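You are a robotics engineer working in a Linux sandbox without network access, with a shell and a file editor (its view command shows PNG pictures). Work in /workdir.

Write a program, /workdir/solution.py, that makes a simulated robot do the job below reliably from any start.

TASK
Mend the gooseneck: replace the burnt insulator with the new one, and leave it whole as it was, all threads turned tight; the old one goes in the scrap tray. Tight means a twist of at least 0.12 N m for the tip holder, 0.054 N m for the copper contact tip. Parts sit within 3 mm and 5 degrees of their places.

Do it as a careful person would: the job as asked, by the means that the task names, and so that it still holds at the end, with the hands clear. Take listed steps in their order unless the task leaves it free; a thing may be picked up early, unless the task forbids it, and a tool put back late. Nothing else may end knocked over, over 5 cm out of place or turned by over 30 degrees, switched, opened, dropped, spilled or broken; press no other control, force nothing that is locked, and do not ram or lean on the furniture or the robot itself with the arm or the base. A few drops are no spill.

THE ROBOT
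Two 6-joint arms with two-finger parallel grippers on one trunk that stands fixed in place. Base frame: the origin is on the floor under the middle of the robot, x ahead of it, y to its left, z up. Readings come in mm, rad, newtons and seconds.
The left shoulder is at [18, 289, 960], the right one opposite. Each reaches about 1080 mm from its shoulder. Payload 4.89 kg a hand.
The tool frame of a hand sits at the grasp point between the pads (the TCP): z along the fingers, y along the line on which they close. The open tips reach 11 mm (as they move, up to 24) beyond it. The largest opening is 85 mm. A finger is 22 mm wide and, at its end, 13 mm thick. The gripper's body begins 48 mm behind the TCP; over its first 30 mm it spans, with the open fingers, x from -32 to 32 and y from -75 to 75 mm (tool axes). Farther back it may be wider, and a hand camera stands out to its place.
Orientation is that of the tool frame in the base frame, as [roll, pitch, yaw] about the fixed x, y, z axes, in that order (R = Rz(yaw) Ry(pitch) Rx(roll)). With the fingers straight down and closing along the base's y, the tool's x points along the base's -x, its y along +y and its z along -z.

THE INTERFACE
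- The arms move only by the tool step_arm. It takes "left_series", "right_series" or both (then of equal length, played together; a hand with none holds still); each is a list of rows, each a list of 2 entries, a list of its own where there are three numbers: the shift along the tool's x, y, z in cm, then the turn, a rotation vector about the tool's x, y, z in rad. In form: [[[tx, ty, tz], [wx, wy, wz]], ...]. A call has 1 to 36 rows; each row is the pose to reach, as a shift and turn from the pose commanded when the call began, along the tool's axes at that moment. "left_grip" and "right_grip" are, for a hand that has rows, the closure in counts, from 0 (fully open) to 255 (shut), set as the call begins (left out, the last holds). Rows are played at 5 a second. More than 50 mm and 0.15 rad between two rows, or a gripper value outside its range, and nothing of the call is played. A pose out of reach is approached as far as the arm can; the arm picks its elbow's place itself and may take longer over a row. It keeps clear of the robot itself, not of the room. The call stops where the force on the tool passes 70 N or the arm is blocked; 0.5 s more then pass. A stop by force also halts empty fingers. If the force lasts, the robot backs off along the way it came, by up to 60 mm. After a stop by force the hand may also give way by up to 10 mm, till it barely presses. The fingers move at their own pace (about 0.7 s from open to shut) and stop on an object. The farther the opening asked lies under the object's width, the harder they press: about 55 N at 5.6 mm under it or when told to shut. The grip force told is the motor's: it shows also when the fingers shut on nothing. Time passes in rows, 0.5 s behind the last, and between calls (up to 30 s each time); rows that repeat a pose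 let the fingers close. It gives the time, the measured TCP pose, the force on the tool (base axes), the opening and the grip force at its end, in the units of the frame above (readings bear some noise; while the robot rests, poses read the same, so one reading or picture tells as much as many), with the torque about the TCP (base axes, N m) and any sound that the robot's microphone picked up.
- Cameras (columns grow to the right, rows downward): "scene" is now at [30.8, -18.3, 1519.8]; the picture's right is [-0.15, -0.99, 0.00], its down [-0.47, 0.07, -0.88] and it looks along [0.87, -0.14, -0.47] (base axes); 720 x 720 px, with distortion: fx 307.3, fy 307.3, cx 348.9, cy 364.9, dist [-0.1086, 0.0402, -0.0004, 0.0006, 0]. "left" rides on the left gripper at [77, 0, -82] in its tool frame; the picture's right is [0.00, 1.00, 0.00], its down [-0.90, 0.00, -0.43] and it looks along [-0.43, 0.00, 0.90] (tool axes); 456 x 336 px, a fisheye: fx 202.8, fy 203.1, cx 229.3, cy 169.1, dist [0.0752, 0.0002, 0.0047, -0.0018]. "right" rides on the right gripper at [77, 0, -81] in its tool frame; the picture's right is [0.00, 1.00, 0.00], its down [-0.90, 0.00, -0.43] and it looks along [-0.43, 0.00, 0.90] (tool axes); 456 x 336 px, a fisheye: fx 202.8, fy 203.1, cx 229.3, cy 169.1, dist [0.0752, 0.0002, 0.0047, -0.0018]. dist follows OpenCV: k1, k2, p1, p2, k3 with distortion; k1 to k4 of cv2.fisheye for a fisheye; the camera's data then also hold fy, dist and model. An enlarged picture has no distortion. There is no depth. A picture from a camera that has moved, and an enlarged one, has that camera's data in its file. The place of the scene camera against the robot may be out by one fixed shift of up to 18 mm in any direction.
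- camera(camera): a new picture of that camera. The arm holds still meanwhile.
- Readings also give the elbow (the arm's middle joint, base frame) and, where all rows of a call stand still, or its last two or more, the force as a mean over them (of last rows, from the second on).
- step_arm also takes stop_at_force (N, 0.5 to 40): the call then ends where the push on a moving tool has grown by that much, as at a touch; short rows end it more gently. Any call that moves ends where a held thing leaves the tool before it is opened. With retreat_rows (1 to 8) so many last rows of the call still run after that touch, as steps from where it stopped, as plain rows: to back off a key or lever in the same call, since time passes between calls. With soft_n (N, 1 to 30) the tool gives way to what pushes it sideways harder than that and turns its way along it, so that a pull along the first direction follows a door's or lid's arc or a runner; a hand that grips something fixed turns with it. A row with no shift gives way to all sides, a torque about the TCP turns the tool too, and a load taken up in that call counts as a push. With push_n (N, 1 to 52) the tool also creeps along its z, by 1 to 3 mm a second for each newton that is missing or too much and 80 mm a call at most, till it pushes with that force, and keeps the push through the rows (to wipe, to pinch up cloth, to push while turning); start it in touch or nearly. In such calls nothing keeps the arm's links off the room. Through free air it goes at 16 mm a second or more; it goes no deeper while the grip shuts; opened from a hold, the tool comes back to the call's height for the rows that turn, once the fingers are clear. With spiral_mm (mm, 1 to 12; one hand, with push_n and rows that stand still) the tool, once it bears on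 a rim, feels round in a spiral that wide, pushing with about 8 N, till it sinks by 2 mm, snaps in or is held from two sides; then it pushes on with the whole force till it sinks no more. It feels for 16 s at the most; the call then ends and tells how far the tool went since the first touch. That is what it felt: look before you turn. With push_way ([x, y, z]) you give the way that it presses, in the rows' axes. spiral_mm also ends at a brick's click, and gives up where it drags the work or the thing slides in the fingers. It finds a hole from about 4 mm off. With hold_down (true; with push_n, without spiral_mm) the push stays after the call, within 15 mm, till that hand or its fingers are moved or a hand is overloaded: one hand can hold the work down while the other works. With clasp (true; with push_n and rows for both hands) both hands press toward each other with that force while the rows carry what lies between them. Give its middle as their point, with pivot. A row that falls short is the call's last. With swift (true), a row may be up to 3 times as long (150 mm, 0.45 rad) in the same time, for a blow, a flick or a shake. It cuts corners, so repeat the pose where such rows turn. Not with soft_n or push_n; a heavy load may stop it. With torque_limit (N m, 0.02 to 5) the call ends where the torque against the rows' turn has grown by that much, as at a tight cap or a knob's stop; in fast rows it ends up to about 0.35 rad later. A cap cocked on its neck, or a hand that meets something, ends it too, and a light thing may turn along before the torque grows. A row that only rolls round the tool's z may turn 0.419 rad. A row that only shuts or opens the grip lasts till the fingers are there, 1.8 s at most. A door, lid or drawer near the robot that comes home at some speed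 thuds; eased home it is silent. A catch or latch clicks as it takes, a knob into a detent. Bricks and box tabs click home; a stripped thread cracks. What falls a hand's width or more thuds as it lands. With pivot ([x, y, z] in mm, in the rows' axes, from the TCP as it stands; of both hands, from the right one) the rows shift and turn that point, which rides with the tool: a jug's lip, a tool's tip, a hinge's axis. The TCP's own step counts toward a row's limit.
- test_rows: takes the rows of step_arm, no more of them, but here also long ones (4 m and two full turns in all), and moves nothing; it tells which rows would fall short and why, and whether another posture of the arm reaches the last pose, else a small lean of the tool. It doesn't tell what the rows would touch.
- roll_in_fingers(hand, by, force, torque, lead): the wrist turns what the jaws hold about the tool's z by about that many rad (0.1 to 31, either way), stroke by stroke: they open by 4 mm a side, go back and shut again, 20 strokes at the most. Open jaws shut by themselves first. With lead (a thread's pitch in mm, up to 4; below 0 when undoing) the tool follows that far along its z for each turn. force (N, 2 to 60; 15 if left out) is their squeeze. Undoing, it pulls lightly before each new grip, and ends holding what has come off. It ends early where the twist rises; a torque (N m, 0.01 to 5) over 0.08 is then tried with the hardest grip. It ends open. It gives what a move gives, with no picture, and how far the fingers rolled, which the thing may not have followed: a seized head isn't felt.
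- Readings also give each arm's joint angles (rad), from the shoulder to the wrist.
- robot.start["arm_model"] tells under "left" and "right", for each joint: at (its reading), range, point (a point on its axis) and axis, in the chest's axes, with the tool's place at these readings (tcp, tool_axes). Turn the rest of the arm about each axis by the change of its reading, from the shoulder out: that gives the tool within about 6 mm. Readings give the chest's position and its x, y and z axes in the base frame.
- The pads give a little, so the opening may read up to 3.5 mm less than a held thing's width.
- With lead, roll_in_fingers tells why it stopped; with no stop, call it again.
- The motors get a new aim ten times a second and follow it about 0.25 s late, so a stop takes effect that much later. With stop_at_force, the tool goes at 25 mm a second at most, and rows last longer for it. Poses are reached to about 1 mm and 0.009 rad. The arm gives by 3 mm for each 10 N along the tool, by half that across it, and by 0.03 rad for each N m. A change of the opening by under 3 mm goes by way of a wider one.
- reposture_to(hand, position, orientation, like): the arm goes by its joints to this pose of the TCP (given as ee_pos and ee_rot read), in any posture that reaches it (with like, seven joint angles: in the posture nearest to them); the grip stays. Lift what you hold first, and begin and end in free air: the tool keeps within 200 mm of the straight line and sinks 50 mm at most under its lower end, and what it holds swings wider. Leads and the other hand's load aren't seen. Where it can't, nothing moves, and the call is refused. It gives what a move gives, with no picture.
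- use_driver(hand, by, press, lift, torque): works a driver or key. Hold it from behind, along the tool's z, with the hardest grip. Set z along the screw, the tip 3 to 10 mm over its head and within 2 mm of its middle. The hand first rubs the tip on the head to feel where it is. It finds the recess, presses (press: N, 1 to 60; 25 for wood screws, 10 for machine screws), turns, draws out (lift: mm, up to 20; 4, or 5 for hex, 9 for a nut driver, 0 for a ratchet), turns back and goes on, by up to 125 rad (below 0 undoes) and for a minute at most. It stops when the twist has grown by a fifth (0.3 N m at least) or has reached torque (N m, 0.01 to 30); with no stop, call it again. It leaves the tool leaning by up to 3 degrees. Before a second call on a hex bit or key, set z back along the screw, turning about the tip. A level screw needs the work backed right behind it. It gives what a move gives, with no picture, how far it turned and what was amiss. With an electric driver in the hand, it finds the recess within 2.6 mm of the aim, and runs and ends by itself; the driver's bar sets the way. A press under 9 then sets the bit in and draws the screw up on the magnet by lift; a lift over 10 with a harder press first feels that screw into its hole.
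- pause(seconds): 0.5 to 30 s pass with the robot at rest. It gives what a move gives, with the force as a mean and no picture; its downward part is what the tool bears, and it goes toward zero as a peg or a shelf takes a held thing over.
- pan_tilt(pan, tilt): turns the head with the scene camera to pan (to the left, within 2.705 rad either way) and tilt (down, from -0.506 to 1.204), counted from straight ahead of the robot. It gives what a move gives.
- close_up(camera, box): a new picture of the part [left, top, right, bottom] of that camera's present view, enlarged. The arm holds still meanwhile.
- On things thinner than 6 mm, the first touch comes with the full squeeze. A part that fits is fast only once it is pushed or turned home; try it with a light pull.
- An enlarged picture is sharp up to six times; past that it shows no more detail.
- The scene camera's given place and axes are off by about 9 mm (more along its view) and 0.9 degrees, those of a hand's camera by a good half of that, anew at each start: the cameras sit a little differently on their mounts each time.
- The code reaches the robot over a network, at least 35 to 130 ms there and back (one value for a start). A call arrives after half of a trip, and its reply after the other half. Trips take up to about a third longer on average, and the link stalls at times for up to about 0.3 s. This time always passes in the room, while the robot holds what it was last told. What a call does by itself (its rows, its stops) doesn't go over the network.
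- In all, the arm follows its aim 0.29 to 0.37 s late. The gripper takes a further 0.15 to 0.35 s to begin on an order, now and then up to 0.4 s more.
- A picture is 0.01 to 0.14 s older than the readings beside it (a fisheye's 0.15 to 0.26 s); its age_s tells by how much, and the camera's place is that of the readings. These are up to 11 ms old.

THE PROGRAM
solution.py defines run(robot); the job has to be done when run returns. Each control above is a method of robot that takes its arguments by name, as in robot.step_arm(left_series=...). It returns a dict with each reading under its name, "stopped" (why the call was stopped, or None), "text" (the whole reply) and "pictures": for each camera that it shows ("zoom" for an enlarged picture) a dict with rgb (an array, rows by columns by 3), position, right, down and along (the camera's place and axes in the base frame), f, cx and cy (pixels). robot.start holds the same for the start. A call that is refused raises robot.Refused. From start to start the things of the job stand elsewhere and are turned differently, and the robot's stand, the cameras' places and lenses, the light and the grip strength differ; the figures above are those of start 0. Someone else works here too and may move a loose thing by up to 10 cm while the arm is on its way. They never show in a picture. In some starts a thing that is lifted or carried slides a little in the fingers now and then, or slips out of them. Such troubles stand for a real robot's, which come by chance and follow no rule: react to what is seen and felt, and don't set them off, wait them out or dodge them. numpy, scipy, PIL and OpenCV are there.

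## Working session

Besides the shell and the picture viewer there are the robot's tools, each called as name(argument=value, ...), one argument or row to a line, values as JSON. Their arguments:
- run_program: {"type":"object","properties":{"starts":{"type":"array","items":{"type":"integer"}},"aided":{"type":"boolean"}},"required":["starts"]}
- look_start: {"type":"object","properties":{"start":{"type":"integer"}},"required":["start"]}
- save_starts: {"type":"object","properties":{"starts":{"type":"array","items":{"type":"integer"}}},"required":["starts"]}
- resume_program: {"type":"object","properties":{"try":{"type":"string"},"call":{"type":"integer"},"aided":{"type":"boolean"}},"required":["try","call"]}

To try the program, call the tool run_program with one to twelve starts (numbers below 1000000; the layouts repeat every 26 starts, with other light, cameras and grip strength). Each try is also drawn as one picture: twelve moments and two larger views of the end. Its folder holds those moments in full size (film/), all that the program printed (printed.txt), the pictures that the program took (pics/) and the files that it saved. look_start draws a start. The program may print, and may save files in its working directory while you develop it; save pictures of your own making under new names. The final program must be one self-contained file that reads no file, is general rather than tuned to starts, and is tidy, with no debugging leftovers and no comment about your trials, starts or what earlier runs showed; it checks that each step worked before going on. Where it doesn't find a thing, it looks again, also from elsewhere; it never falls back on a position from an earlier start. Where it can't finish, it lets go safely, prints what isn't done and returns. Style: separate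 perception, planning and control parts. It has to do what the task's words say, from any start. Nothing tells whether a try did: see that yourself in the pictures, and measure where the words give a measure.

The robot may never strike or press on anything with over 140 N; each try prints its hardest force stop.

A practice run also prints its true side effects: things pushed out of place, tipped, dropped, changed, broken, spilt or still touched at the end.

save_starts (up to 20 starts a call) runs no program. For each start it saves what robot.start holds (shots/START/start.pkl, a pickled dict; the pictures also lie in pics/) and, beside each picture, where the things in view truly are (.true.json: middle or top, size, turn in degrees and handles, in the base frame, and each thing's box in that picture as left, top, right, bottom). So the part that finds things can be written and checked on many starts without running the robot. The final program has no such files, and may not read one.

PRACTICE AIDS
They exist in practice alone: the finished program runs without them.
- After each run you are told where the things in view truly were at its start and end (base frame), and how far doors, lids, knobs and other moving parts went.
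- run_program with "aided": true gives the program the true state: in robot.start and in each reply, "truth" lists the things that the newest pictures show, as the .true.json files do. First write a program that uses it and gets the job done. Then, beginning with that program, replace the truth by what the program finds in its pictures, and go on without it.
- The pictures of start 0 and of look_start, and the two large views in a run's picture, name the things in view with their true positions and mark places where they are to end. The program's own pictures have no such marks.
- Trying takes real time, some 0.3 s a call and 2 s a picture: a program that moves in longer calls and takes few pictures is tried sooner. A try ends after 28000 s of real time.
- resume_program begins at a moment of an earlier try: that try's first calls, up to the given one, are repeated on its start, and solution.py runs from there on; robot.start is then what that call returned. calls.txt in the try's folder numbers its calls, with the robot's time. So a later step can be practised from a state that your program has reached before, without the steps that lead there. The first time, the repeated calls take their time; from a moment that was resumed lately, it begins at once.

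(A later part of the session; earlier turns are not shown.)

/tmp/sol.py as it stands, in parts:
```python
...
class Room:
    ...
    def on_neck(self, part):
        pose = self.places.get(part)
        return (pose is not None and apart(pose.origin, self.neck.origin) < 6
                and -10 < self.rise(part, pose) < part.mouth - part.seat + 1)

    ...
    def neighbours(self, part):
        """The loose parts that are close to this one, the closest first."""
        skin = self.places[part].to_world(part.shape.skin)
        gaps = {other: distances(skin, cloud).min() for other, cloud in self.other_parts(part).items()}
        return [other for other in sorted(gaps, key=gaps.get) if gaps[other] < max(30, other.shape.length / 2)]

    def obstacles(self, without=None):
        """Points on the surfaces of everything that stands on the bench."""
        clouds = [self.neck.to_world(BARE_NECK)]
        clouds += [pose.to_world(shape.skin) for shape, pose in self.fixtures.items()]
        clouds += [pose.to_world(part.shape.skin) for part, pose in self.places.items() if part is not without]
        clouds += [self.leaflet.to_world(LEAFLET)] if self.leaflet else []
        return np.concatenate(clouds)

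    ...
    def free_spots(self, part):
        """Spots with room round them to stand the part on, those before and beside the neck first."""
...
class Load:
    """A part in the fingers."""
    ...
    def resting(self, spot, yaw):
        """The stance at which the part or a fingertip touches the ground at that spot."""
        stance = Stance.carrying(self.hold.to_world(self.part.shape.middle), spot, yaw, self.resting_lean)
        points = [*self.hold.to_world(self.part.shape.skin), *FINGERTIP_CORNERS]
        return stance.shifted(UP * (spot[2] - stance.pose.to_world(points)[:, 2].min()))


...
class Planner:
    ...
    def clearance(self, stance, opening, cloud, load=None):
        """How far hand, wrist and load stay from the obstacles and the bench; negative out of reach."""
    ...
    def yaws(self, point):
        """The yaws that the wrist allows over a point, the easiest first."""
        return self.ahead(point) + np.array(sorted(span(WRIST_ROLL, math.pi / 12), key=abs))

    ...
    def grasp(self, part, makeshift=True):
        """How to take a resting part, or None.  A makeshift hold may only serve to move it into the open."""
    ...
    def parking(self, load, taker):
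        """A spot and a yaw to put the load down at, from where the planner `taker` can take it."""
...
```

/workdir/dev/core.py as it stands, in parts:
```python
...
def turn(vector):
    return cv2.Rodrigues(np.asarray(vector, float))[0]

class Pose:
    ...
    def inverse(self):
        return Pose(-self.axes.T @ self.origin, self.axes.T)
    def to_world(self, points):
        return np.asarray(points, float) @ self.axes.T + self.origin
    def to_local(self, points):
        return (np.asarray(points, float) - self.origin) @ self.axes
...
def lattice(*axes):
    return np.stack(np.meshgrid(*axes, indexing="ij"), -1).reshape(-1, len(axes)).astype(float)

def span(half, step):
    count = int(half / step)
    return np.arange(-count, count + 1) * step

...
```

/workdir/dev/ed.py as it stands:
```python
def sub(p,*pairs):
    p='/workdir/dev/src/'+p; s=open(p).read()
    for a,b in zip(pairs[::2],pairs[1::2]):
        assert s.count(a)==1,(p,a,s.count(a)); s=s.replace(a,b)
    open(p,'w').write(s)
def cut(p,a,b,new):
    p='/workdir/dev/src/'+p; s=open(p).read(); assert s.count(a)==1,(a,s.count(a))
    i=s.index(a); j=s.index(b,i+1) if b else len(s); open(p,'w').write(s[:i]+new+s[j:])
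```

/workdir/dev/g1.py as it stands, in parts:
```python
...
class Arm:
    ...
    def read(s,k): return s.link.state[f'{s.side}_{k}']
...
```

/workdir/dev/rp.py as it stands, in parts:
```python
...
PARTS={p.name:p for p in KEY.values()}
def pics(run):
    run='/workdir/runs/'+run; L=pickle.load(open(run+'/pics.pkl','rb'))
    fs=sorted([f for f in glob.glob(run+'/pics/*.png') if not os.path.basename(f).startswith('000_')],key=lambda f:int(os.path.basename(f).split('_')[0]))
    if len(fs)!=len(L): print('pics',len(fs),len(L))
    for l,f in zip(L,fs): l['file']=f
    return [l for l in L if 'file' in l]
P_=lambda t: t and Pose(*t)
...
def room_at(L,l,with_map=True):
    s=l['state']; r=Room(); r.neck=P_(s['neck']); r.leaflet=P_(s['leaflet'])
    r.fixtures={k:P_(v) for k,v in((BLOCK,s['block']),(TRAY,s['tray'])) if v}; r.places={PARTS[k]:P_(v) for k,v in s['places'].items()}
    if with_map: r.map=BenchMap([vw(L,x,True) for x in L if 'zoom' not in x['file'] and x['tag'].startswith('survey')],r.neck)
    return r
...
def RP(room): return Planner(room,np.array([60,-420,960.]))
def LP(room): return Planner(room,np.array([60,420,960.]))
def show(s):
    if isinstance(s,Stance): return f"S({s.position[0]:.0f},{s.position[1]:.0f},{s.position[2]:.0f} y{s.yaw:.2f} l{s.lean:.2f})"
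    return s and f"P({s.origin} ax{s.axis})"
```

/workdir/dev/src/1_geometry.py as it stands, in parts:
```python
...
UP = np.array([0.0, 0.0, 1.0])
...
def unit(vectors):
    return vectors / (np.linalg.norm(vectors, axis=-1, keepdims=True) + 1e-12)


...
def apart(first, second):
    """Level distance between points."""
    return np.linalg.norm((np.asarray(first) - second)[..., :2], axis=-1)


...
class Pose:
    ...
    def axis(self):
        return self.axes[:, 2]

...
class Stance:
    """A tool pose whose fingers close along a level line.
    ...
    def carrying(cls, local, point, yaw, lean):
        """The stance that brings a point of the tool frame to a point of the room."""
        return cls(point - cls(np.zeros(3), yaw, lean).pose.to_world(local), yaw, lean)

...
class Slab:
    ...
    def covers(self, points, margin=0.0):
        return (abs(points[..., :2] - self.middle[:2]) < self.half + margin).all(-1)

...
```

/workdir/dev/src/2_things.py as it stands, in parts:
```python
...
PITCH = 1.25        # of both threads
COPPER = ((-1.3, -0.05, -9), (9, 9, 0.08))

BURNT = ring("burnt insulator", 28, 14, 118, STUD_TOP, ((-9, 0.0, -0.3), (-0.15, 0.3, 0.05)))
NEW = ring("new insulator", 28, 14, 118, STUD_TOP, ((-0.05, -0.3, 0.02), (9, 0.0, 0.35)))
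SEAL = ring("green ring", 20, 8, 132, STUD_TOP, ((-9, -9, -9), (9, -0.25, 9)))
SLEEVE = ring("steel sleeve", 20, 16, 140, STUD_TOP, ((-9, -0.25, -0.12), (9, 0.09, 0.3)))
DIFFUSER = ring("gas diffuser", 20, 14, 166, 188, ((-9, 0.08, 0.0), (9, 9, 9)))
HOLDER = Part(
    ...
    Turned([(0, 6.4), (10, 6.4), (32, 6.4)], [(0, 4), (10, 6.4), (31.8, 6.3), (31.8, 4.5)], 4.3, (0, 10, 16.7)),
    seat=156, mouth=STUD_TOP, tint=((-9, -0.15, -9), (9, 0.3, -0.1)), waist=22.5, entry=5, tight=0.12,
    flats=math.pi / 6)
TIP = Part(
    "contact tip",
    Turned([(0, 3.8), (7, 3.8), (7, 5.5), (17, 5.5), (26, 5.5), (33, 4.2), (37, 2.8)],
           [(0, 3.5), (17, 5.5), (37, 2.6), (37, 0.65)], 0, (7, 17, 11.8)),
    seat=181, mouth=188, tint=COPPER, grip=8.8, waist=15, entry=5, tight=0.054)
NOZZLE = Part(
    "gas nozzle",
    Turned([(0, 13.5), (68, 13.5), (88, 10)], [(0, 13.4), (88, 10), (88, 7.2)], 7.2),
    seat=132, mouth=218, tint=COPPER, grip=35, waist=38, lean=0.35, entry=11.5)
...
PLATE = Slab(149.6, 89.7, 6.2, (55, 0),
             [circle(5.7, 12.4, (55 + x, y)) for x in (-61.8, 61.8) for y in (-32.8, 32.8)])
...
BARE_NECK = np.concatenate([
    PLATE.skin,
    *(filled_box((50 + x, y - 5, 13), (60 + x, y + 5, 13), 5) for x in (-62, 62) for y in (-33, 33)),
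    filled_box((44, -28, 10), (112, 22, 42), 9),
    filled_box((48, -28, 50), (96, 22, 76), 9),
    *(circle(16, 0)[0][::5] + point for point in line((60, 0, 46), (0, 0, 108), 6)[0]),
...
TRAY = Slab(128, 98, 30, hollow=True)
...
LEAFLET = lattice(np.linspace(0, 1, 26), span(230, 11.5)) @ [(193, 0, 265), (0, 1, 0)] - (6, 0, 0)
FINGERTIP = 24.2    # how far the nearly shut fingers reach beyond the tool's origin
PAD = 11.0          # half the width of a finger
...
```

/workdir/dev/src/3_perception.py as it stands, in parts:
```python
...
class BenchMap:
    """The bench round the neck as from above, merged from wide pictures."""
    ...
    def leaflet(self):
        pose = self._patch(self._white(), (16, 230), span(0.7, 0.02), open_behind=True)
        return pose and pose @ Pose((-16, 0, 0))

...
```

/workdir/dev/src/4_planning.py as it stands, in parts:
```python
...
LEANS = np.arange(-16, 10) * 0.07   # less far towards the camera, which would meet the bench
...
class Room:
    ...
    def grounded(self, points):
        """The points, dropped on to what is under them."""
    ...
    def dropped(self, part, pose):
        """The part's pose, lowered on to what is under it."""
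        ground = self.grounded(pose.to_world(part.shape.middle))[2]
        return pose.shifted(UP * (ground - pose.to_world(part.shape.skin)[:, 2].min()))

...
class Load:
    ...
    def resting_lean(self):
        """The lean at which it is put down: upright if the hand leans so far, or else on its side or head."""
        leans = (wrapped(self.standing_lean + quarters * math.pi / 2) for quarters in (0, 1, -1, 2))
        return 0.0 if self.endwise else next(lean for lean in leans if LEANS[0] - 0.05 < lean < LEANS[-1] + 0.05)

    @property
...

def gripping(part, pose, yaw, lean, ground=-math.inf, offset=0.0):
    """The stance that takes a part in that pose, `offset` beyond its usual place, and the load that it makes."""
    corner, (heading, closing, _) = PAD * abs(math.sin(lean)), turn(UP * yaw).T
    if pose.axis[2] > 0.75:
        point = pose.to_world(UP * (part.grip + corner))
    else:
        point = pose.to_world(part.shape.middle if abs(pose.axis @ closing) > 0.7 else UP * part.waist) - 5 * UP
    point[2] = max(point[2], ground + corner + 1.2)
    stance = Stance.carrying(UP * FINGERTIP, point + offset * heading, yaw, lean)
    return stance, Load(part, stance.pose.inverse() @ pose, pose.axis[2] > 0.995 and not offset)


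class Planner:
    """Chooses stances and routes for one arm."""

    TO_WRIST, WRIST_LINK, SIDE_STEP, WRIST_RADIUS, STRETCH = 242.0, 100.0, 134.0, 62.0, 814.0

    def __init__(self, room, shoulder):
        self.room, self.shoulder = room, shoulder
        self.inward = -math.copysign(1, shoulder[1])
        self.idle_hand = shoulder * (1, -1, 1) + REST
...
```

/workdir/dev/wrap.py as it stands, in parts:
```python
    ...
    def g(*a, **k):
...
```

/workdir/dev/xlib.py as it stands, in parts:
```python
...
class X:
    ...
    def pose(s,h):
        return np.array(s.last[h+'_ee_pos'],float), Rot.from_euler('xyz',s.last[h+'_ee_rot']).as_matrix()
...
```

```bash
cd /workdir/dev; grep -n -B3 -A12 'INJECT' /workdir/runs/021_start30/log.txt | head -24 | cut -c1-200 | sed 's/  */ /g'; echo; grep -nE 'INJECT|TROUBLE|= search' /workdir/runs/021_start28/log.txt | cut -c1-210 | sed 's/  */ /g' | head -14; cat a2.py
```

```text
23-[ 88 177.1] = check_hold -> None L(gas nozzle P(18.7,0.1,75.3 y-1.32 t160) sq=True) open=26.3 err=[ 0.9 -0.2 -0.3] true=[790.0, -90.0, 1012.0] tilt=0 age=0 
24-[ 88 177.1] > park right
25-[ 88 177.1] > set_down right [ 702.5 -162.6 739.8] 0.186
26:[ 89 179.6] INJECT drop gas nozzle P(782.4,-91.4,991.0 y-1.58 t0)
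27-[ 90 180.8] TROUBLE it slipped out of the fingers | move S(769.1,-95.7,1082.5 y0.26 l0.35) 20 S(769.1,-95.7,1082.5 y0.26 l0.35) open 31.0 0.1 F [-0.3, 0.0, -0.9]
28-[ 90 180.8] > free_hands 
29-[ 93 185.7] > search gas nozzle
30-[ 103 206.2] = see_on_neck gas nozzle -> False (P(790.6,-91.1,871.4 y-1.58 t2) 0.11) cpu13
31-[ 107 218.2] best_fit 1 31 (P(824.2,-82.0,835.8 y3.14 t180) 0.352) err=[ 51.2 -4. -185.2] true=[773.0, -78.0, 977.0] tilt=32 age=0
32-[ 116 235.5] best_fit 2 75 (P(818.6,-115.2,766.4 y-1.57 t101) 0.176) err=[ 25.8 18. -177.9] true=[793.0, -90.0, 936.0] tilt=5 age=0
33-[ 116 235.5] = _confirm right gas nozzle [824.2 -82. 791.8] -> False cpu17
34-[ 120 256.9] best_fit 1 38 (P(930.4,-127.0,746.6 y1.59 t81) 0.408) err=[ 136.5 6.5 -182.7] true=[793.0, -90.0, 936.0] tilt=5 age=0
35-[ 129 275.1] best_fit 2 42 (P(913.2,-106.6,780.7 y-1.92 t119) 0.236) err=[ 134.3 19.2 -176.7] true=[793.0, -90.0, 936.0] tilt=5 age=0
36-[ 129 275.1] = _confirm right gas nozzle [929.5 -83.5 753.3] -> False cpu13
37-[ 135 296.5] best_fit 1 5 (P(745.4,-60.4,739.8 y-0.00 t0) 0.256) err=[ -47.6 29.6 -152.2] true=[793.0, -90.0, 936.0] tilt=5 age=0
38-[ 138 304.9] best_fit 1 17 (P(879.2,-345.4,755.9 y0.05 t93) 0.405) err=[ 42.3 -256.5 -182.7] true=[793.0, -90.0, 936.0] tilt=5 age=0

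16:[ 72 145.1] = search -> None P(759.3,-380.4,739.4 y-0.00 t0) err=[ 0.3 -0.4 -0.6] true=[759.0, -380.0, 747.0] tilt=0 age=0 cpu11
63:[ 158 325.7] INJECT drop gas diffuser P(786.4,-43.8,937.6 y-1.57 t1)
65:[ 159 328.0] TROUBLE it slipped out of the fingers | move S(701.9,-112.9,985.2 y0.26 l0.00) 20 S(701.9,-112.9,985.2 y0.26 l0.00) open 23.3 0.1 F [-1.2, -0.7, -0.2]
71:[ 173 350.0] = search -> None P(710.3,-146.2,749.2 y-0.61 t91) err=[ 0.4 -0.3 -0.9] true=[704.0, -142.0, 750.0] tilt=90 age=0 cpu10
180:[ 392 730.2] INJECT drop tip holder P(677.7,-41.6,824.1 y1.43 t0)
182:[ 393 731.6] TROUBLE it slipped out of the fingers | move S(678.5,-42.0,870.3 y0.36 l0.00) 20 S(678.5,-42.0,870.3 y0.36 l0.00) open 19.9 0.0 F [-0.6, -0.1, 0.6]
188:[ 407 754.0] = search -> None P(678.0,-42.0,739.3 y0.22 t0) err=[-0. -1. -0.7] true=[678.0, -41.0, 756.0] tilt=0 age=0 cpu16
238:[ 548 982.6] TROUBLE there is no free spot on the bench | park right S(698.3,-138.2,812.4 y-0.58 l0.42) open 20.2 36.0 F [-0.1, 0.5, -0.3]
241:[ 550 1015.2] TROUBLE there is no free spot on the bench | park right S(698.3,-138.2,812.4 y-0.58 l0.42) open 20.2 35.5 F [0.5, 0.1, -0.1]
244:[ 552 1047.8] TROUBLE there is no free spot on the bench | park right S(698.3,-138.2,812.4 y-0.58 l0.42) open 20.2 35.3 F [0.1, 0.2, -1.5]
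247:[ 554 1080.4] TROUBLE there is no free spot on the bench | park right S(698.3,-138.2,812.4 y-0.58 l0.42) open 20.2 36.0 F [-0.1, -0.2, 0.4]
250:[ 556 1113.0] TROUBLE there is no free spot on the bench | park right S(698.3,-138.2,812.4 y-0.58 l0.42) open 20.2 35.8 F [-0.1, 0.0, 0.3]
253:[ 558 1145.6] TROUBLE there is no free spot on the bench | park right S(698.3,-138.2,812.4 y-0.58 l0.42) open 20.2 35.7 F [0.0, 0.0, -0.2]
256:[ 560 1178.2] TROUBLE there is no free spot on the bench | park right S(698.3,-138.2,812.4 y-0.58 l0.42) open 20.2 35.9 F [-0.1, 0.4, -0.3]
from rp import *
for run,part in (('017_start4',TIP),('017_start7',TIP),('017_start18',TIP),('017_start11',SEAL),('017_start14',SEAL),('017_start2',HOLDER)):
    L=pics(run); ls=[l for l in L if part.name in l['state']['places']]; l=ls[-1]; room=room_at(L,l); pose=room.places[part]
    if run.endswith('t2'): room.fixtures[TRAY]=room.fixtures[TRAY].spun(math.pi/2)
    print([(q.name,bool(RP(room).grasp(q,False))) for q in room.neighbours(part)])
    print('==',run,show(pose),'neck',room.neck.origin)
    for P in (RP(room),LP(room)):
        t=time.time(); g=P.grasp(part); dt=time.time()-t
        if not g: print('  none',f'{dt:.1f}s'); continue
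        ld=g.load; t=time.time()
        try: spot,yaw=P.parking(ld,RP(room)); st=ld.resting(spot,yaw); pk=show(st)+' '+show(st.pose@ld.hold)
        except Trouble as e: pk=str(e)
        print('  ',show(g.stance),f'op {g.opening:.0f} w{ld.width} bite {ld.bite:.1f} left {ld.turns_left} hold',ld.hold.origin,f'{dt:.1f}s park',pk,f'{time.time()-t:.1f}s')
```

```bash
cd /workdir/dev; cat >> rp.py <<'E'
def states(run): return pickle.load(open('/workdir/runs/'+run+'/pics.pkl','rb'))
def fake_room(l):
    r=room_at(None,l,False); m=BenchMap.__new__(BenchMap); rows,cols=span(400,4.),span(600,4.)
    m.cells=(r.neck.origin+lattice(rows,cols,[0])).reshape(len(rows),len(cols),3); m.known=np.ones(m.cells.shape[:2],bool); m.inland=m.cells[...,0]-r.neck.origin[0]+200
    free=(m.inland>0)&~PLATE.covers(r.neck.to_local(m.cells),12)
    for s,p in r.fixtures.items(): free&=~s.covers(p.to_local(m.cells),6)
    if r.leaflet: free&=r.leaflet.to_local(m.cells)[...,0]<-5
    m.elbow_room=cv2.distanceTransform(np.pad(np.uint8(free),1),cv2.DIST_L2,5)[1:-1,1:-1]*4; r.map=m; return r
E
sed -n 232,238p /workdir/runs/021_start28/log.txt | sed 's/  */ /g' | cut -c1-200; cat > b7.py <<'E'
from rp import *
L=states('021_start28'); l=L[-1]; room=fake_room(l); P=RP(room); n,h,sq=l['state']['arms']['right']['load']; ld=Load(PARTS[n],P_(h),sq)
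print(ld.standing_lean,ld.resting_lean,ld.turns_left,ld.hold.origin)
for spot in room.free_spots(ld.part)[:3]:
    print(spot,[round(P.clearance(ld.resting(spot,y),34,room.obstacles(ld.part)),1) for y in P.yaws(spot)], show(ld.resting(spot,0)))
E
python b7.py | sed 's/np.float64//g'
```

```text
[ 533 959.9] > pick_up right gas diffuser
[ 539 970.6] = see right gas diffuser 10 -> P(710.4,-146.2,749.2 y-0.60 t91) fit=0.83 err=[ 0.5 -0.4 -0.9] true=[704.0, -142.0, 750.0] tilt=90 age=0 
[ 544 977.0] = see right gas diffuser 4 -> P(710.8,-146.3,749.3 y-0.60 t91) fit=0.89 err=[ 0.9 -0.5 -0.9] true=[704.0, -142.0, 750.0] tilt=90 age=0 
[ 545 979.4] = take_hold L(gas diffuser P(-6.2,-0.0,22.7 y-0.00 t113) sq=False) -> None open=20.2 gf=35.1 at P(697.8,-138.1,767.1 y2.57 t156) 
[ 548 982.6] = check_hold -> None L(gas diffuser P(-6.2,-0.0,22.7 y-0.00 t113) sq=False) open=20.2 err=[-0. 0.1 -1.4] true=[705.0, -143.0, 795.0] tilt=89 age=0 
[ 548 982.6] > park right
[ 548 982.6] TROUBLE there is no free spot on the bench | park right S(698.3,-138.2,812.4 y-0.58 l0.42) open 20.2 36.0 F [-0.1, 0.5, -0.3]
-1.169946616687438 -1.169946616687438 0 [-6.16 -0.   22.67]
[689.86 -88.9  739.61] [-99.0, -99.0, -99.0, -99.0, -99.0, -99.0, -99.0, (-6.0), -99.0, (-6.0), (-6.0), (-6.0), (-6.0), (-6.0), (-6.0), (2.4), (-6.0), (-20.4), (-21.9), (-34.0), (-34.4), (-38.9), -99.0] S(708,-89,759 y0.00 l-1.17)
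[ 689.86 -100.9   739.61] [-99.0, -99.0, -99.0, -99.0, -99.0, (-6.0), -99.0, (-6.0), -99.0, (-6.0), (-6.0), (-6.0), (-6.0), (-6.0), (-6.0), (2.8), (-4.5), (-20.1), (-21.7), (-34.0), (-34.3), (-38.8), -99.0] S(708,-101,759 y0.00 l-1.17)
[ 689.86 -112.9   739.61] [-99.0, -99.0, -99.0, -99.0, -99.0, (-6.0), -99.0, (-6.0), -99.0, (-6.0), (-6.0), (-6.0), (-6.0), (-6.0), (-6.0), (2.8), (0.8), (-19.9), (-21.6), (-33.9), (-34.3), (-38.8), -99.0] S(708,-113,759 y0.00 l-1.17)
```

```bash
cd /workdir/dev; cat > b8.py <<'E'
from rp import *
for run,part in (('021_start33',NOZZLE),('021_start38',TIP),('021_start42',NOZZLE),('017_start4',TIP),('017_start7',TIP),('017_start18',TIP),('017_start11',SEAL),('017_start14',SEAL)):
    L=states(run); log=open(f'/workdir/runs/{run}/log.txt').read()
    ls=[l for l in L if part.name in l['state']['places']]; l=ls[-1]; room=fake_room(l); pose=room.places[part]
    if run[:3]=='021':
        m=re.findall(r'= search +-> None P\((.*?),(.*?),(.*?) y(.*?) t(\d+)\).*true=\[(.*?)\]',log)[-1]; o=np.array(m[:3],float); c=np.array(m[5].split(','),float)
        z=unit(c-o); x=unit(np.cross((0.1,0.2,1),z)); pose=room.places[part]=Pose(o,np.c_[x,np.cross(z,x),z])
    print('==',run,show(pose),'neck',room.neck.origin,'tray',room.fixtures[TRAY].origin,[(q.name,room.places[q].origin,bool(RP(room).grasp(q,False))) for q in room.neighbours(part)])
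    for P in (RP(room),LP(room)):
        t=time.time(); g=P.grasp(part); dt=time.time()-t
        if not g: print('  none',f'{dt:.1f}s'); continue
        ld=g.load; t=time.time()
        try: spot,yaw=P.parking(ld,RP(room)); st=ld.resting(spot,yaw); pk=show(st)+' '+show(st.pose@ld.hold)
        except Trouble as e: pk=str(e)
        print('  ',show(g.stance),f'op {g.opening:.0f} w{ld.width} bite {ld.bite:.1f} left {ld.turns_left} hold',ld.hold.origin,f'{dt:.1f}s park',pk,f'{time.time()-t:.1f}s')
E
python b8.py; for s in 33 38 42; do grep -E 'TROUBLE' /workdir/runs/021_start$s/log.txt | tail -8 | sed 's/  */ /g'| cut -c1-130; done
```

```text
== 021_start33 P([850.3  99.3 753.3] ax[-0.92  0.38 -0.01]) neck [ 839.69 -140.81  739.69] tray [839.97 207.5  739.59] [('burnt insulator', array([822.17,  87.38, 739.76]), False)]
  none 1.0s
  none 1.0s
== 021_start38 P([763.1 -52.8 746.6] ax[ 1.   -0.01 -0.03]) neck [789.97 -90.17 739.58] tray [790.32 257.46 739.51] []
  none 2.4s
  none 2.1s
== 021_start42 P([763.8 313.  755.3] ax[-0.02 -0.89  0.45]) neck [789.81 -40.23 739.88] tray [789.88 308.37 739.76] []
  none 0.8s
  none 1.3s
== 017_start4 P([ 767.25 -356.73  747.83] ax[ 0.89 -0.44 -0.07]) neck [789.58 -90.05 740.19] tray [785.58 297.95 740.19] []
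   S(784,-365,766 y1.11 l0.00) op 55 w37.0 bite 5.0 left 1 hold [-0.   18.46 17.93] 0.9s park S(762,18,766 y-0.91 l0.00) P([776.19  29.22 747.95] ax[-0.79 -0.61 -0.07]) 0.1s
  none 0.9s
== 017_start7 P([ 814.27 -398.78  742.26] ax[0.8  0.44 0.41]) neck [ 839.96 -140.73  739.97] tray [839.96 239.27 739.97] []
   S(817,-397,768 y-2.64 l0.00) op 24 w11.8 bite 3.4 left 0 hold [-3.21 -0.   25.29] 0.4s park S(731,-169,760 y1.97 l-1.15) P([ 739.96 -188.73  746.65] ax[-0. -0.  1.]) 0.1s
  none 0.7s
== 017_start18 P([ 926.53 -271.52  747.34] ax[-0.31  0.95 -0.07]) neck [ 840.27 -190.14  739.96] tray [844.27 169.86 739.96] []
   S(921,-254,765 y0.31 l0.00) op 55 w37.0 bite 4.9 left 1 hold [ -0.   -18.46  18.02] 0.8s park S(740,-238,766 y0.33 l0.00) P([ 746.28 -255.6   747.69] ax[-0.32  0.94 -0.07]) 0.1s
  none 1.0s
== 017_start11 P([839.19 -97.23 740.36] ax[-0.  0.  1.]) neck [ 839.66 -190.33  740.03] tray [843.66 173.67 740.03] [('gas nozzle', array([812.24, -82.21, 740.04]), True)]
  none 4.7s
  none 2.4s
== 017_start14 P([ 727.33 -150.66  739.35] ax[ 0. -0.  1.]) neck [ 789.84 -139.63  740.  ] tray [785.84 244.37 740.  ] [('burnt insulator', array([ 701.97, -138.74,  740.06]), True)]
   S(724,-150,768 y-0.07 l0.42) op 32 w20.0 bite 3.5 left 0 hold [ 8.98  0.   27.13] 2.9s park S(699,3,768 y0.41 l0.42) P([701.84   4.37 740.  ] ax[ 0. -0.  1.]) 0.0s
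   S(726,-151,767 y-0.03 l0.21) op 32 w20.0 bite 3.5 left 0 hold [ 4.29  0.   27.52] 2.2s park S(700,5,768 y-0.40 l0.21) P([701.84   4.37 740.  ] ax[-0. -0.  1.]) 0.0s
[ 401 743.7] TROUBLE it slipped out of the fingers | move S(797.3,-156.0,942.5 y0.18 l0.00) 20 S(797.3,-156.0,942.5 y0.18 l0.00) o
[ 751 1351.9] TROUBLE it slipped out of the fingers | move S(839.7,-10.8,909.7 y0.32 l0.35) 20 S(839.7,-10.8,909.7 y0.32 l0.35) op
[ 786 1428.9] TROUBLE it slipped out of the fingers | move S(822.4,-35.1,816.9 y2.93 l0.21) 20 S(822.4,-35.1,816.9 y2.93 l0.21) op
[ 860 1630.2] TROUBLE the fingers cannot get at it | fetch right gas nozzle method S(977.3,60.2,869.5 y0.92 l0.63) open 60.2 0.1 F
[ 897 1760.3] TROUBLE the fingers cannot get at it | fetch right gas nozzle method S(803.3,93.4,895.7 y1.26 l0.14) open 60.0 0.0 F
[ 932 1877.4] TROUBLE the fingers cannot get at it | fetch right gas nozzle method S(459.7,-420.1,1170.0 y0.00 l0.00) open 60.1 0.
[ 969 2011.8] TROUBLE the fingers cannot get at it | fetch right gas nozzle method S(459.7,-420.1,1170.0 y0.00 l0.00) open 60.1 0.
[1006 2151.1] TROUBLE the fingers cannot get at it | fetch right gas nozzle method S(459.7,-420.1,1170.0 y0.00 l0.00) open 60.0 0.
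[ 459 966.3] TROUBLE it slipped out of the fingers | move S(748.8,-108.7,941.7 y0.26 l0.00) 20 S(748.8,-108.7,941.7 y0.26 l0.00) o
[ 661 1301.8] TROUBLE the fingers cannot get at it | fetch right contact tip method S(789.6,-90.8,963.2 y0.26 l0.00) open 32.3 0.1
[ 679 1340.5] TROUBLE the fingers cannot get at it | fetch right contact tip method S(787.7,-20.8,860.3 y1.35 l-0.28) open 60.5 0.
[ 698 1393.8] TROUBLE the fingers cannot get at it | fetch right contact tip method S(787.6,-20.9,860.3 y1.35 l-0.28) open 60.7 0.
[ 717 1449.9] TROUBLE the fingers cannot get at it | fetch right contact tip method S(787.4,-20.8,860.3 y1.35 l-0.28) open 60.7 0.
[ 736 1503.6] TROUBLE the fingers cannot get at it | fetch right contact tip method S(787.3,-20.9,860.3 y1.35 l-0.28) open 60.4 0.
[ 755 1560.3] TROUBLE the fingers cannot get at it | fetch right contact tip method S(787.7,-20.9,860.3 y1.35 l-0.28) open 60.3 0.
[ 774 1617.8] TROUBLE the fingers cannot get at it | fetch right contact tip method S(787.4,-21.0,860.3 y1.35 l-0.28) open 60.3 0.
[ 406 863.9] TROUBLE it slipped out of the fingers | move S(749.9,-61.0,942.0 y0.32 l0.00) 20 S(749.9,-61.0,942.0 y0.32 l0.00) ope
[ 809 1533.3] TROUBLE the fingers cannot get at it | fetch right gas nozzle method S(790.1,-40.5,987.1 y-1.62 l0.00) open 23.3 0.1
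[ 825 1567.6] TROUBLE the fingers cannot get at it | fetch right gas nozzle method S(460.1,-420.1,1170.1 y0.00 l0.00) open 37.4 0.
[ 838 1606.6] TROUBLE the fingers cannot get at it | fetch right gas nozzle method S(460.1,-420.1,1170.1 y0.00 l0.00) open 37.4 0.
[ 851 1647.8] TROUBLE the fingers cannot get at it | fetch right gas nozzle method S(460.1,-420.1,1170.1 y0.00 l0.00) open 37.4 0.
[ 864 1692.7] TROUBLE the fingers cannot get at it | fetch right gas nozzle method S(460.1,-420.1,1170.1 y0.00 l0.00) open 37.4 0.
[ 877 1736.9] TROUBLE the fingers cannot get at it | fetch right gas nozzle method S(460.1,-420.1,1170.1 y0.00 l0.00) open 37.4 0.
[ 890 1778.6] TROUBLE the fingers cannot get at it | fetch right gas nozzle method S(460.1,-420.1,1170.1 y0.00 l0.00) open 37.4 0.
```

```bash
cd /workdir/dev; cp -r src src_021; python - <<'E'
from ed import *
sub('2_things.py',
 'COPPER = ((-1.3, -0.05, -9), (9, 9, 0.08))','COPPER = ((-1.3, 0.1, -9), (9, 0.6, -0.05))',
 '((-9, 0.0, -0.3), (-0.15, 0.3, 0.05))','((-9, 0.0, -0.3), (-0.2, 0.25, 0.03))',
 '((-0.05, -0.3, 0.02), (9, 0.0, 0.35))','((0.0, -0.3, 0.02), (9, 0.0, 0.35))',
 '((-9, -9, -9), (9, -0.25, 9))','((-9, -9, -9), (9, -0.4, -0.05))',
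 '((-9, 0.08, 0.0), (9, 9, 9))','((-0.5, 0.06, 0.0), (9, 0.45, 9))',
 'tint=((-9, -0.15, -9), (9, 0.3, -0.1))','tint=((-9, -0.1, -9), (9, 0.35, -0.16))')
sub('4_planning.py',
 '''        return 0.0 if self.endwise else next(lean for lean in leans if LEANS[0] - 0.05 < lean < LEANS[-1] + 0.05)
''','''        lean = 0.0 if self.endwise else next(lean for lean in leans if LEANS[0] - 0.1 < lean < LEANS[-1] + 0.1)
        return min(max(lean, LEANS[0]), LEANS[-1] + 0.1)
''')
E
cat > b9.py <<'E'
from rp import *
rng=np.random.default_rng(int(sys.argv[1])); N=int(sys.argv[2]); bad=[]; tt=0
runs=['020_start26','020_start27','020_start35','020_start43','020_start48','020_start51']
S={r:states(r) for r in runs}
for i in range(N):
    L=S[runs[i%6]]; ls=[l for l in L if l['state']['arms']['right']['load']]; l=ls[rng.integers(len(ls))]; room=fake_room(l); part=PARTS[l['state']['arms']['right']['load'][0]]
    cloud=room.obstacles(part); shape=part.shape
    while True:
        tilt=math.pi/2 if rng.random()<(0.4 if part.two_way else 0.9) else 0.0
        if part is TIP: tilt=math.pi/2
        axes=turn(UP*rng.uniform(0,7))@turn((0,tilt,0)); c=room.neck.origin+(*rng.normal((-40,0),70),0)
        pose=room.dropped(part,Pose(c-axes@shape.middle,axes)); sk=pose.to_world(shape.skin)
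        g=room.grounded(sk)[:,2]; cl=cloud[cloud[:,2]>sk[:,2].min()+1]
        loc=room.neck.to_local(c)
        if g.max()>sk[:,2].min()+.5 or c[0]<room.neck.origin[0]-190 or KDTree(cl).query(sk)[0].min()<2.5: continue
        break
    room.places[part]=pose; t=time.time(); R,Lf=RP(room),LP(room)
    ok='easy' if R.grasp(part,False) or Lf.grasp(part,False) else None
    if not ok:
        for q in room.neighbours(part):
            if R.grasp(q,False) or Lf.grasp(q,False): del room.places[q]
        ok='room' if R.grasp(part,False) or Lf.grasp(part,False) else 'makeshift' if R.grasp(part) or Lf.grasp(part) else None
    tt=max(tt,time.time()-t)
    if not ok: print(i,part.name,'c',room.neck.to_local(pose.to_world(shape.middle)).round(),'ax',room.neck.axes.T@pose.axis,[q.name for q in room.neighbours(part)],flush=True)
    bad.append(ok)
import collections; print(collections.Counter(bad),round(tt))
E
export OMP_NUM_THREADS=1; (timeout 500 python b9.py 0 150 > /tmp/o0 2>&1 &) ; timeout 500 python b9.py 1 150 >/tmp/o1 2>&1; sleep 20; cat /tmp/o0 /tmp/o1
```

```text
4 gas nozzle c [-15.  -2.  21.] ax [-0.81  0.59  0.  ] []
6 green ring c [-55.  54.   4.] ax [0. 0. 1.] []
12 steel sleeve c [-13. 100.   8.] ax [0. 0. 1.] []
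28 tip holder c [14.  1. 18.] ax [ 0.16 -0.99  0.  ] []
60 steel sleeve c [23. 37. 16.] ax [0. 0. 1.] []
61 gas diffuser c [ 31. -27.  18.] ax [0.74 0.67 0.  ] []
65 new insulator c [11. -2. 22.] ax [-0.5   0.87  0.  ] []
69 green ring c [28. 58. 10.] ax [ 0.97 -0.25  0.  ] []
89 contact tip c [-37. -15.   7.] ax [ 0.31 -0.95  0.  ] []
96 new insulator c [-11.  -6.  22.] ax [-0.43 -0.9   0.  ] []
97 contact tip c [ 19. -19.  15.] ax [-0.8  0.6  0. ] []
106 contact tip c [-37.  -7.   7.] ax [0.76 0.65 0.  ] []
111 contact tip c [ 26. -52.   7.] ax [0.99 0.1  0.  ] []
115 green ring c [-11.  12.  12.] ax [0. 0. 1.] []
116 steel sleeve c [-16. -69.  10.] ax [-0.95  0.3   0.  ] []
120 tip holder c [ 69. -41.  18.] ax [ 0.95 -0.31  0.  ] []
144 gas nozzle c [-41. -14.  14.] ax [-0.06 -1.    0.  ] []
146 green ring c [ 22. -15.  12.] ax [0. 0. 1.] []
149 green ring c [ 12. 161.   4.] ax [0. 0. 1.] []
Counter({'easy': 73, 'makeshift': 43, None: 19, 'room': 15}) 25
23 gas nozzle c [-62. 161.  13.] ax [-0.85 -0.53  0.  ] []
27 steel sleeve c [23. 13. 16.] ax [0. 0. 1.] []
31 tip holder c [25.  3. 18.] ax [ 0.89 -0.45  0.  ] []
45 tip holder c [-5.  3. 18.] ax [-0.93 -0.36  0.  ] []
46 tip holder c [24. 21. 18.] ax [-0.25  0.97  0.  ] []
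47 steel sleeve c [117. 109.   8.] ax [0. 0. 1.] []
60 green ring c [-3. 89. 10.] ax [-0.9  -0.43  0.  ] []
68 steel sleeve c [62. 38. 18.] ax [-0.75 -0.66  0.  ] []
81 green ring c [24.  8. 12.] ax [0. 0. 1.] []
84 gas diffuser c [-27.  93.   7.] ax [0. 0. 1.] []
87 contact tip c [17. 22. 15.] ax [0.82 0.57 0.  ] []
114 gas diffuser c [21. 64.  7.] ax [0. 0. 1.] []
134 gas nozzle c [-10.  43.  21.] ax [-0.65 -0.76  0.  ] []
137 contact tip c [ 3. 15. 15.] ax [-1.    0.07  0.  ] []
Counter({'easy': 81, 'makeshift': 46, None: 14, 'room': 9}) 32
```

```bash
cd /workdir/dev; sed -i 's/    if not ok: print(i,/    if not ok: hard.append((l,part.name,(pose.origin,pose.axes))); pickle.dump(hard,open(f"hard{sys.argv[1]}.pkl","wb")); print(i,/; s/bad=\[\]; tt=0/bad=[]; tt=0; hard=[]/' b9.py
export OMP_NUM_THREADS=1; (timeout 500 python b9.py 0 150 > /tmp/o0 2>&1 &) ; timeout 500 python b9.py 1 150 >/tmp/o1 2>&1; sleep 30
cat > c1.py <<'E'
from rp import *
H=sum((pickle.load(open(f'hard{k}.pkl','rb')) for k in '01'),[])
for l,name,pp in H:
    room=fake_room(l); part=PARTS[name]; pose=room.places[part]=P_(pp); mid=pose.to_world(part.shape.middle)
    def can(P,cloud):
        room.obstacles=lambda without=None: cloud
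        r=P.grasp(part); del room.obstacles; return r
    cloud=room.obstacles(part); neck=room.neck.to_world(BARE_NECK); nl=len(LEAFLET)
    near=sorted((round(apart(mid,p.origin)),q.name[-6:]) for q,p in room.places.items() if q is not part and not room.on_neck(q))[:1]
    # top touch
    top=mid.copy(); top[2]=pose.to_world(part.shape.skin)[:,2].max(); best=[]
    for P in (RP(room),LP(room)):
        c=[(P.clearance(Stance.carrying((-PAD*np.sign(ln),0,FINGERTIP),top,y,ln),0,cloud)) for y in P.yaws(top) for ln in LEANS[1::3]]; best.append(round(max(c)))
    print(name[-8:].ljust(8),room.neck.to_local(mid).round(),'lying' if abs(pose.axis[2])<.5 else 'stand','leaf',round(-room.leaflet.to_local(mid)[0]),near,'touch',best,flush=True)
E
python c1.py
```

```text
s nozzle [-15.  -2.  21.] lying leaf 150 [(181, 'ulator')] touch [15, 17]
een ring [-55.  54.   4.] stand leaf 192 [(99, 'nozzle')] touch [-6, -6]
l sleeve [-13. 100.   8.] stand leaf 145 [(160, 'nozzle')] touch [-6, -6]
p holder [14.  1. 18.] lying leaf 147 [(107, 'ffuser')] touch [1, 1]
l sleeve [23. 37. 16.] stand leaf 207 [(142, 'ulator')] touch [-6, -6]
diffuser [ 31. -27.  18.] lying leaf 172 [(126, 'nozzle')] touch [2, 1]
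nsulator [11. -2. 22.] lying leaf 100 [(106, 'ffuser')] touch [3, 3]
een ring [28. 58. 10.] lying leaf 186 [(153, 'ffuser')] touch [-4, 0]
tact tip [-37. -15.   7.] lying leaf 109 [(72, 'nozzle')] touch [1, 0]
nsulator [-11.  -6.  22.] lying leaf 251 [(100, 'nozzle')] touch [8, 4]
tact tip [ 19. -19.  15.] lying leaf 163 [(118, 'nozzle')] touch [1, 1]
tact tip [-37.  -7.   7.] lying leaf 155 [(76, 'nozzle')] touch [0, -1]
tact tip [ 26. -52.   7.] lying leaf 296 [(118, 'ulator')] touch [8, 7]
een ring [-11.  12.  12.] stand leaf 131 [(68, 'ulator')] touch [0, 0]
l sleeve [-16. -69.  10.] lying leaf 270 [(90, 'nozzle')] touch [3, 3]
p holder [ 69. -41.  18.] lying leaf 285 [(56, 'ulator')] touch [10, 11]
s nozzle [-41. -14.  14.] lying leaf 260 [(139, 'ulator')] touch [26, 27]
een ring [ 22. -15.  12.] stand leaf 225 [(89, 'nozzle')] touch [-2, -2]
een ring [ 12. 161.   4.] stand leaf -62 [(224, 'nozzle')] touch [-6, -6]
s nozzle [-62. 161.  13.] lying leaf -68 [(287, 'ulator')] touch [-5, -6]
l sleeve [23. 13. 16.] stand leaf 231 [(113, 'ffuser')] touch [-6, -3]
p holder [25.  3. 18.] lying leaf 141 [(103, 'ulator')] touch [-3, -5]
p holder [-5.  3. 18.] lying leaf 241 [(107, 'nozzle')] touch [1, 2]
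p holder [24. 21. 18.] lying leaf 127 [(124, 'ffuser')] touch [-6, -4]
l sleeve [117. 109.   8.] stand leaf -2 [(159, 'ct tip')] touch [3, -9]
een ring [-3. 89. 10.] lying leaf 156 [(157, 'nozzle')] touch [-6, -6]
l sleeve [62. 38. 18.] lying leaf 181 [(127, 'nozzle')] touch [11, -3]
een ring [24.  8. 12.] stand leaf 236 [(108, 'ffuser')] touch [-5, -3]
diffuser [-27.  93.   7.] stand leaf 153 [(146, 'nozzle')] touch [-6, -6]
tact tip [17. 22. 15.] lying leaf 222 [(135, 'nozzle')] touch [-6, -2]
diffuser [21. 64.  7.] stand leaf 181 [(159, 'nozzle')] touch [-6, -6]
s nozzle [-10.  43.  21.] lying leaf 162 [(231, 'ulator')] touch [4, 18]
tact tip [ 3. 15. 15.] lying leaf 83 [(118, 'nozzle')] touch [-2, -3]
```

```bash
cd /workdir/dev; python - <<'E'
from ed import *
cut('4_planning.py','def gripping','class Planner','''def gripping(part, pose, yaw, lean, ground=-math.inf, offset=0.0):
    """The stance that takes a part in that pose, `offset` beyond its usual place, and the load that it makes."""
    corner, (heading, closing, _) = PAD * abs(math.sin(lean)), turn(UP * yaw).T
    if pose.axis[2] > 0.75:
        point = pose.to_world(UP * (part.grip + corner)) + offset * heading
    elif abs(pose.axis @ closing) > 0.7:
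        point = pose.to_world(part.shape.middle) - 5 * UP + offset * heading
    else:
        point = pose.to_world(UP * (part.waist + offset * max(1, part.shape.length / 28))) - 5 * UP
    point[2] = max(point[2], ground + corner + 1.2)
    stance = Stance.carrying(UP * FINGERTIP, point, yaw, lean)
    return stance, Load(part, stance.pose.inverse() @ pose, pose.axis[2] > 0.995 and not offset)


''')
sub('4_planning.py','''        return min(max(lean, LEANS[0]), LEANS[-1] + 0.1)
''','''        return max(lean, LEANS[0])
''')
E
cat > c2.py <<'E'
from rp import *
H=sum((pickle.load(open(f'hard{k}.pkl','rb')) for k in '01'),[]); res=[]
for l,name,pp in H:
    room=fake_room(l); part=PARTS[name]; pose=room.places[part]=P_(pp)
    res.append('+' if RP(room).grasp(part) or LP(room).grasp(part) else '-')
print(''.join(res))
E
python c2.py; python b8.py | head -9; python b7.py | sed 's/np.float64//g' | head -2
```

```text
+---------------+--------------+-
== 021_start33 P([850.3  99.3 753.3] ax[-0.92  0.38 -0.01]) neck [ 839.69 -140.81  739.69] tray [839.97 207.5  739.59] [('burnt insulator', array([822.17,  87.38, 739.76]), False)]
   S(758,138,765 y2.75 l-0.84) op 34 w27.0 bite 6.1 left 1 hold [57.87 -0.   82.44] 1.1s park S(794,20,766 y1.89 l-0.83) P([825.39 -74.62 753.05] ax[-0.31  0.95  0.  ]) 0.0s
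   S(856,97,773 y-0.39 l0.00) op 39 w27.0 bite 4.0 left 1 hold [ 6.    0.   19.24] 0.9s park S(858,-13,772 y0.40 l-0.01) P([852.28 -15.82 753.05] ax[-0.92 -0.39  0.  ]) 0.0s
== 021_start38 P([763.1 -52.8 746.6] ax[ 1.   -0.01 -0.03]) neck [789.97 -90.17 739.58] tray [790.32 257.46 739.51] []
  none 2.7s
  none 2.0s
== 021_start42 P([763.8 313.  755.3] ax[-0.02 -0.89  0.45]) neck [789.81 -40.23 739.88] tray [789.88 308.37 739.76] []
   S(762,250,799 y1.55 l0.42) op 39 w27.0 bite 9.1 left 0 hold [-39.91   0.    66.17] 0.3s park S(779,88,816 y2.28 l-0.68) P([785.81  79.77 739.88] ax[0. 0. 1.]) 0.0s
   S(763,269,797 y1.55 l0.00) op 45 w27.0 bite 6.2 left 0 hold [-43.74   0.    41.29] 0.3s park S(795,95,798 y1.04 l-1.10) P([785.81  79.77 739.88] ax[0. 0. 1.]) 0.0s
-1.169946616687438 -1.12 0 [-6.16 -0.   22.67]
[689.86 -88.9  739.61] [-99.0, -99.0, -99.0, -99.0, -99.0, (-6.0), -99.0, (-6.0), -99.0, (-6.0), (-3.4), (-6.0), (-3.4), (-6.0), (-3.2), (4.1), (-2.7), (-4.4), (-6.0), (-19.2), (-19.5), (-24.7), (-24.7)] S(708,-89,760 y0.00 l-1.12)
```

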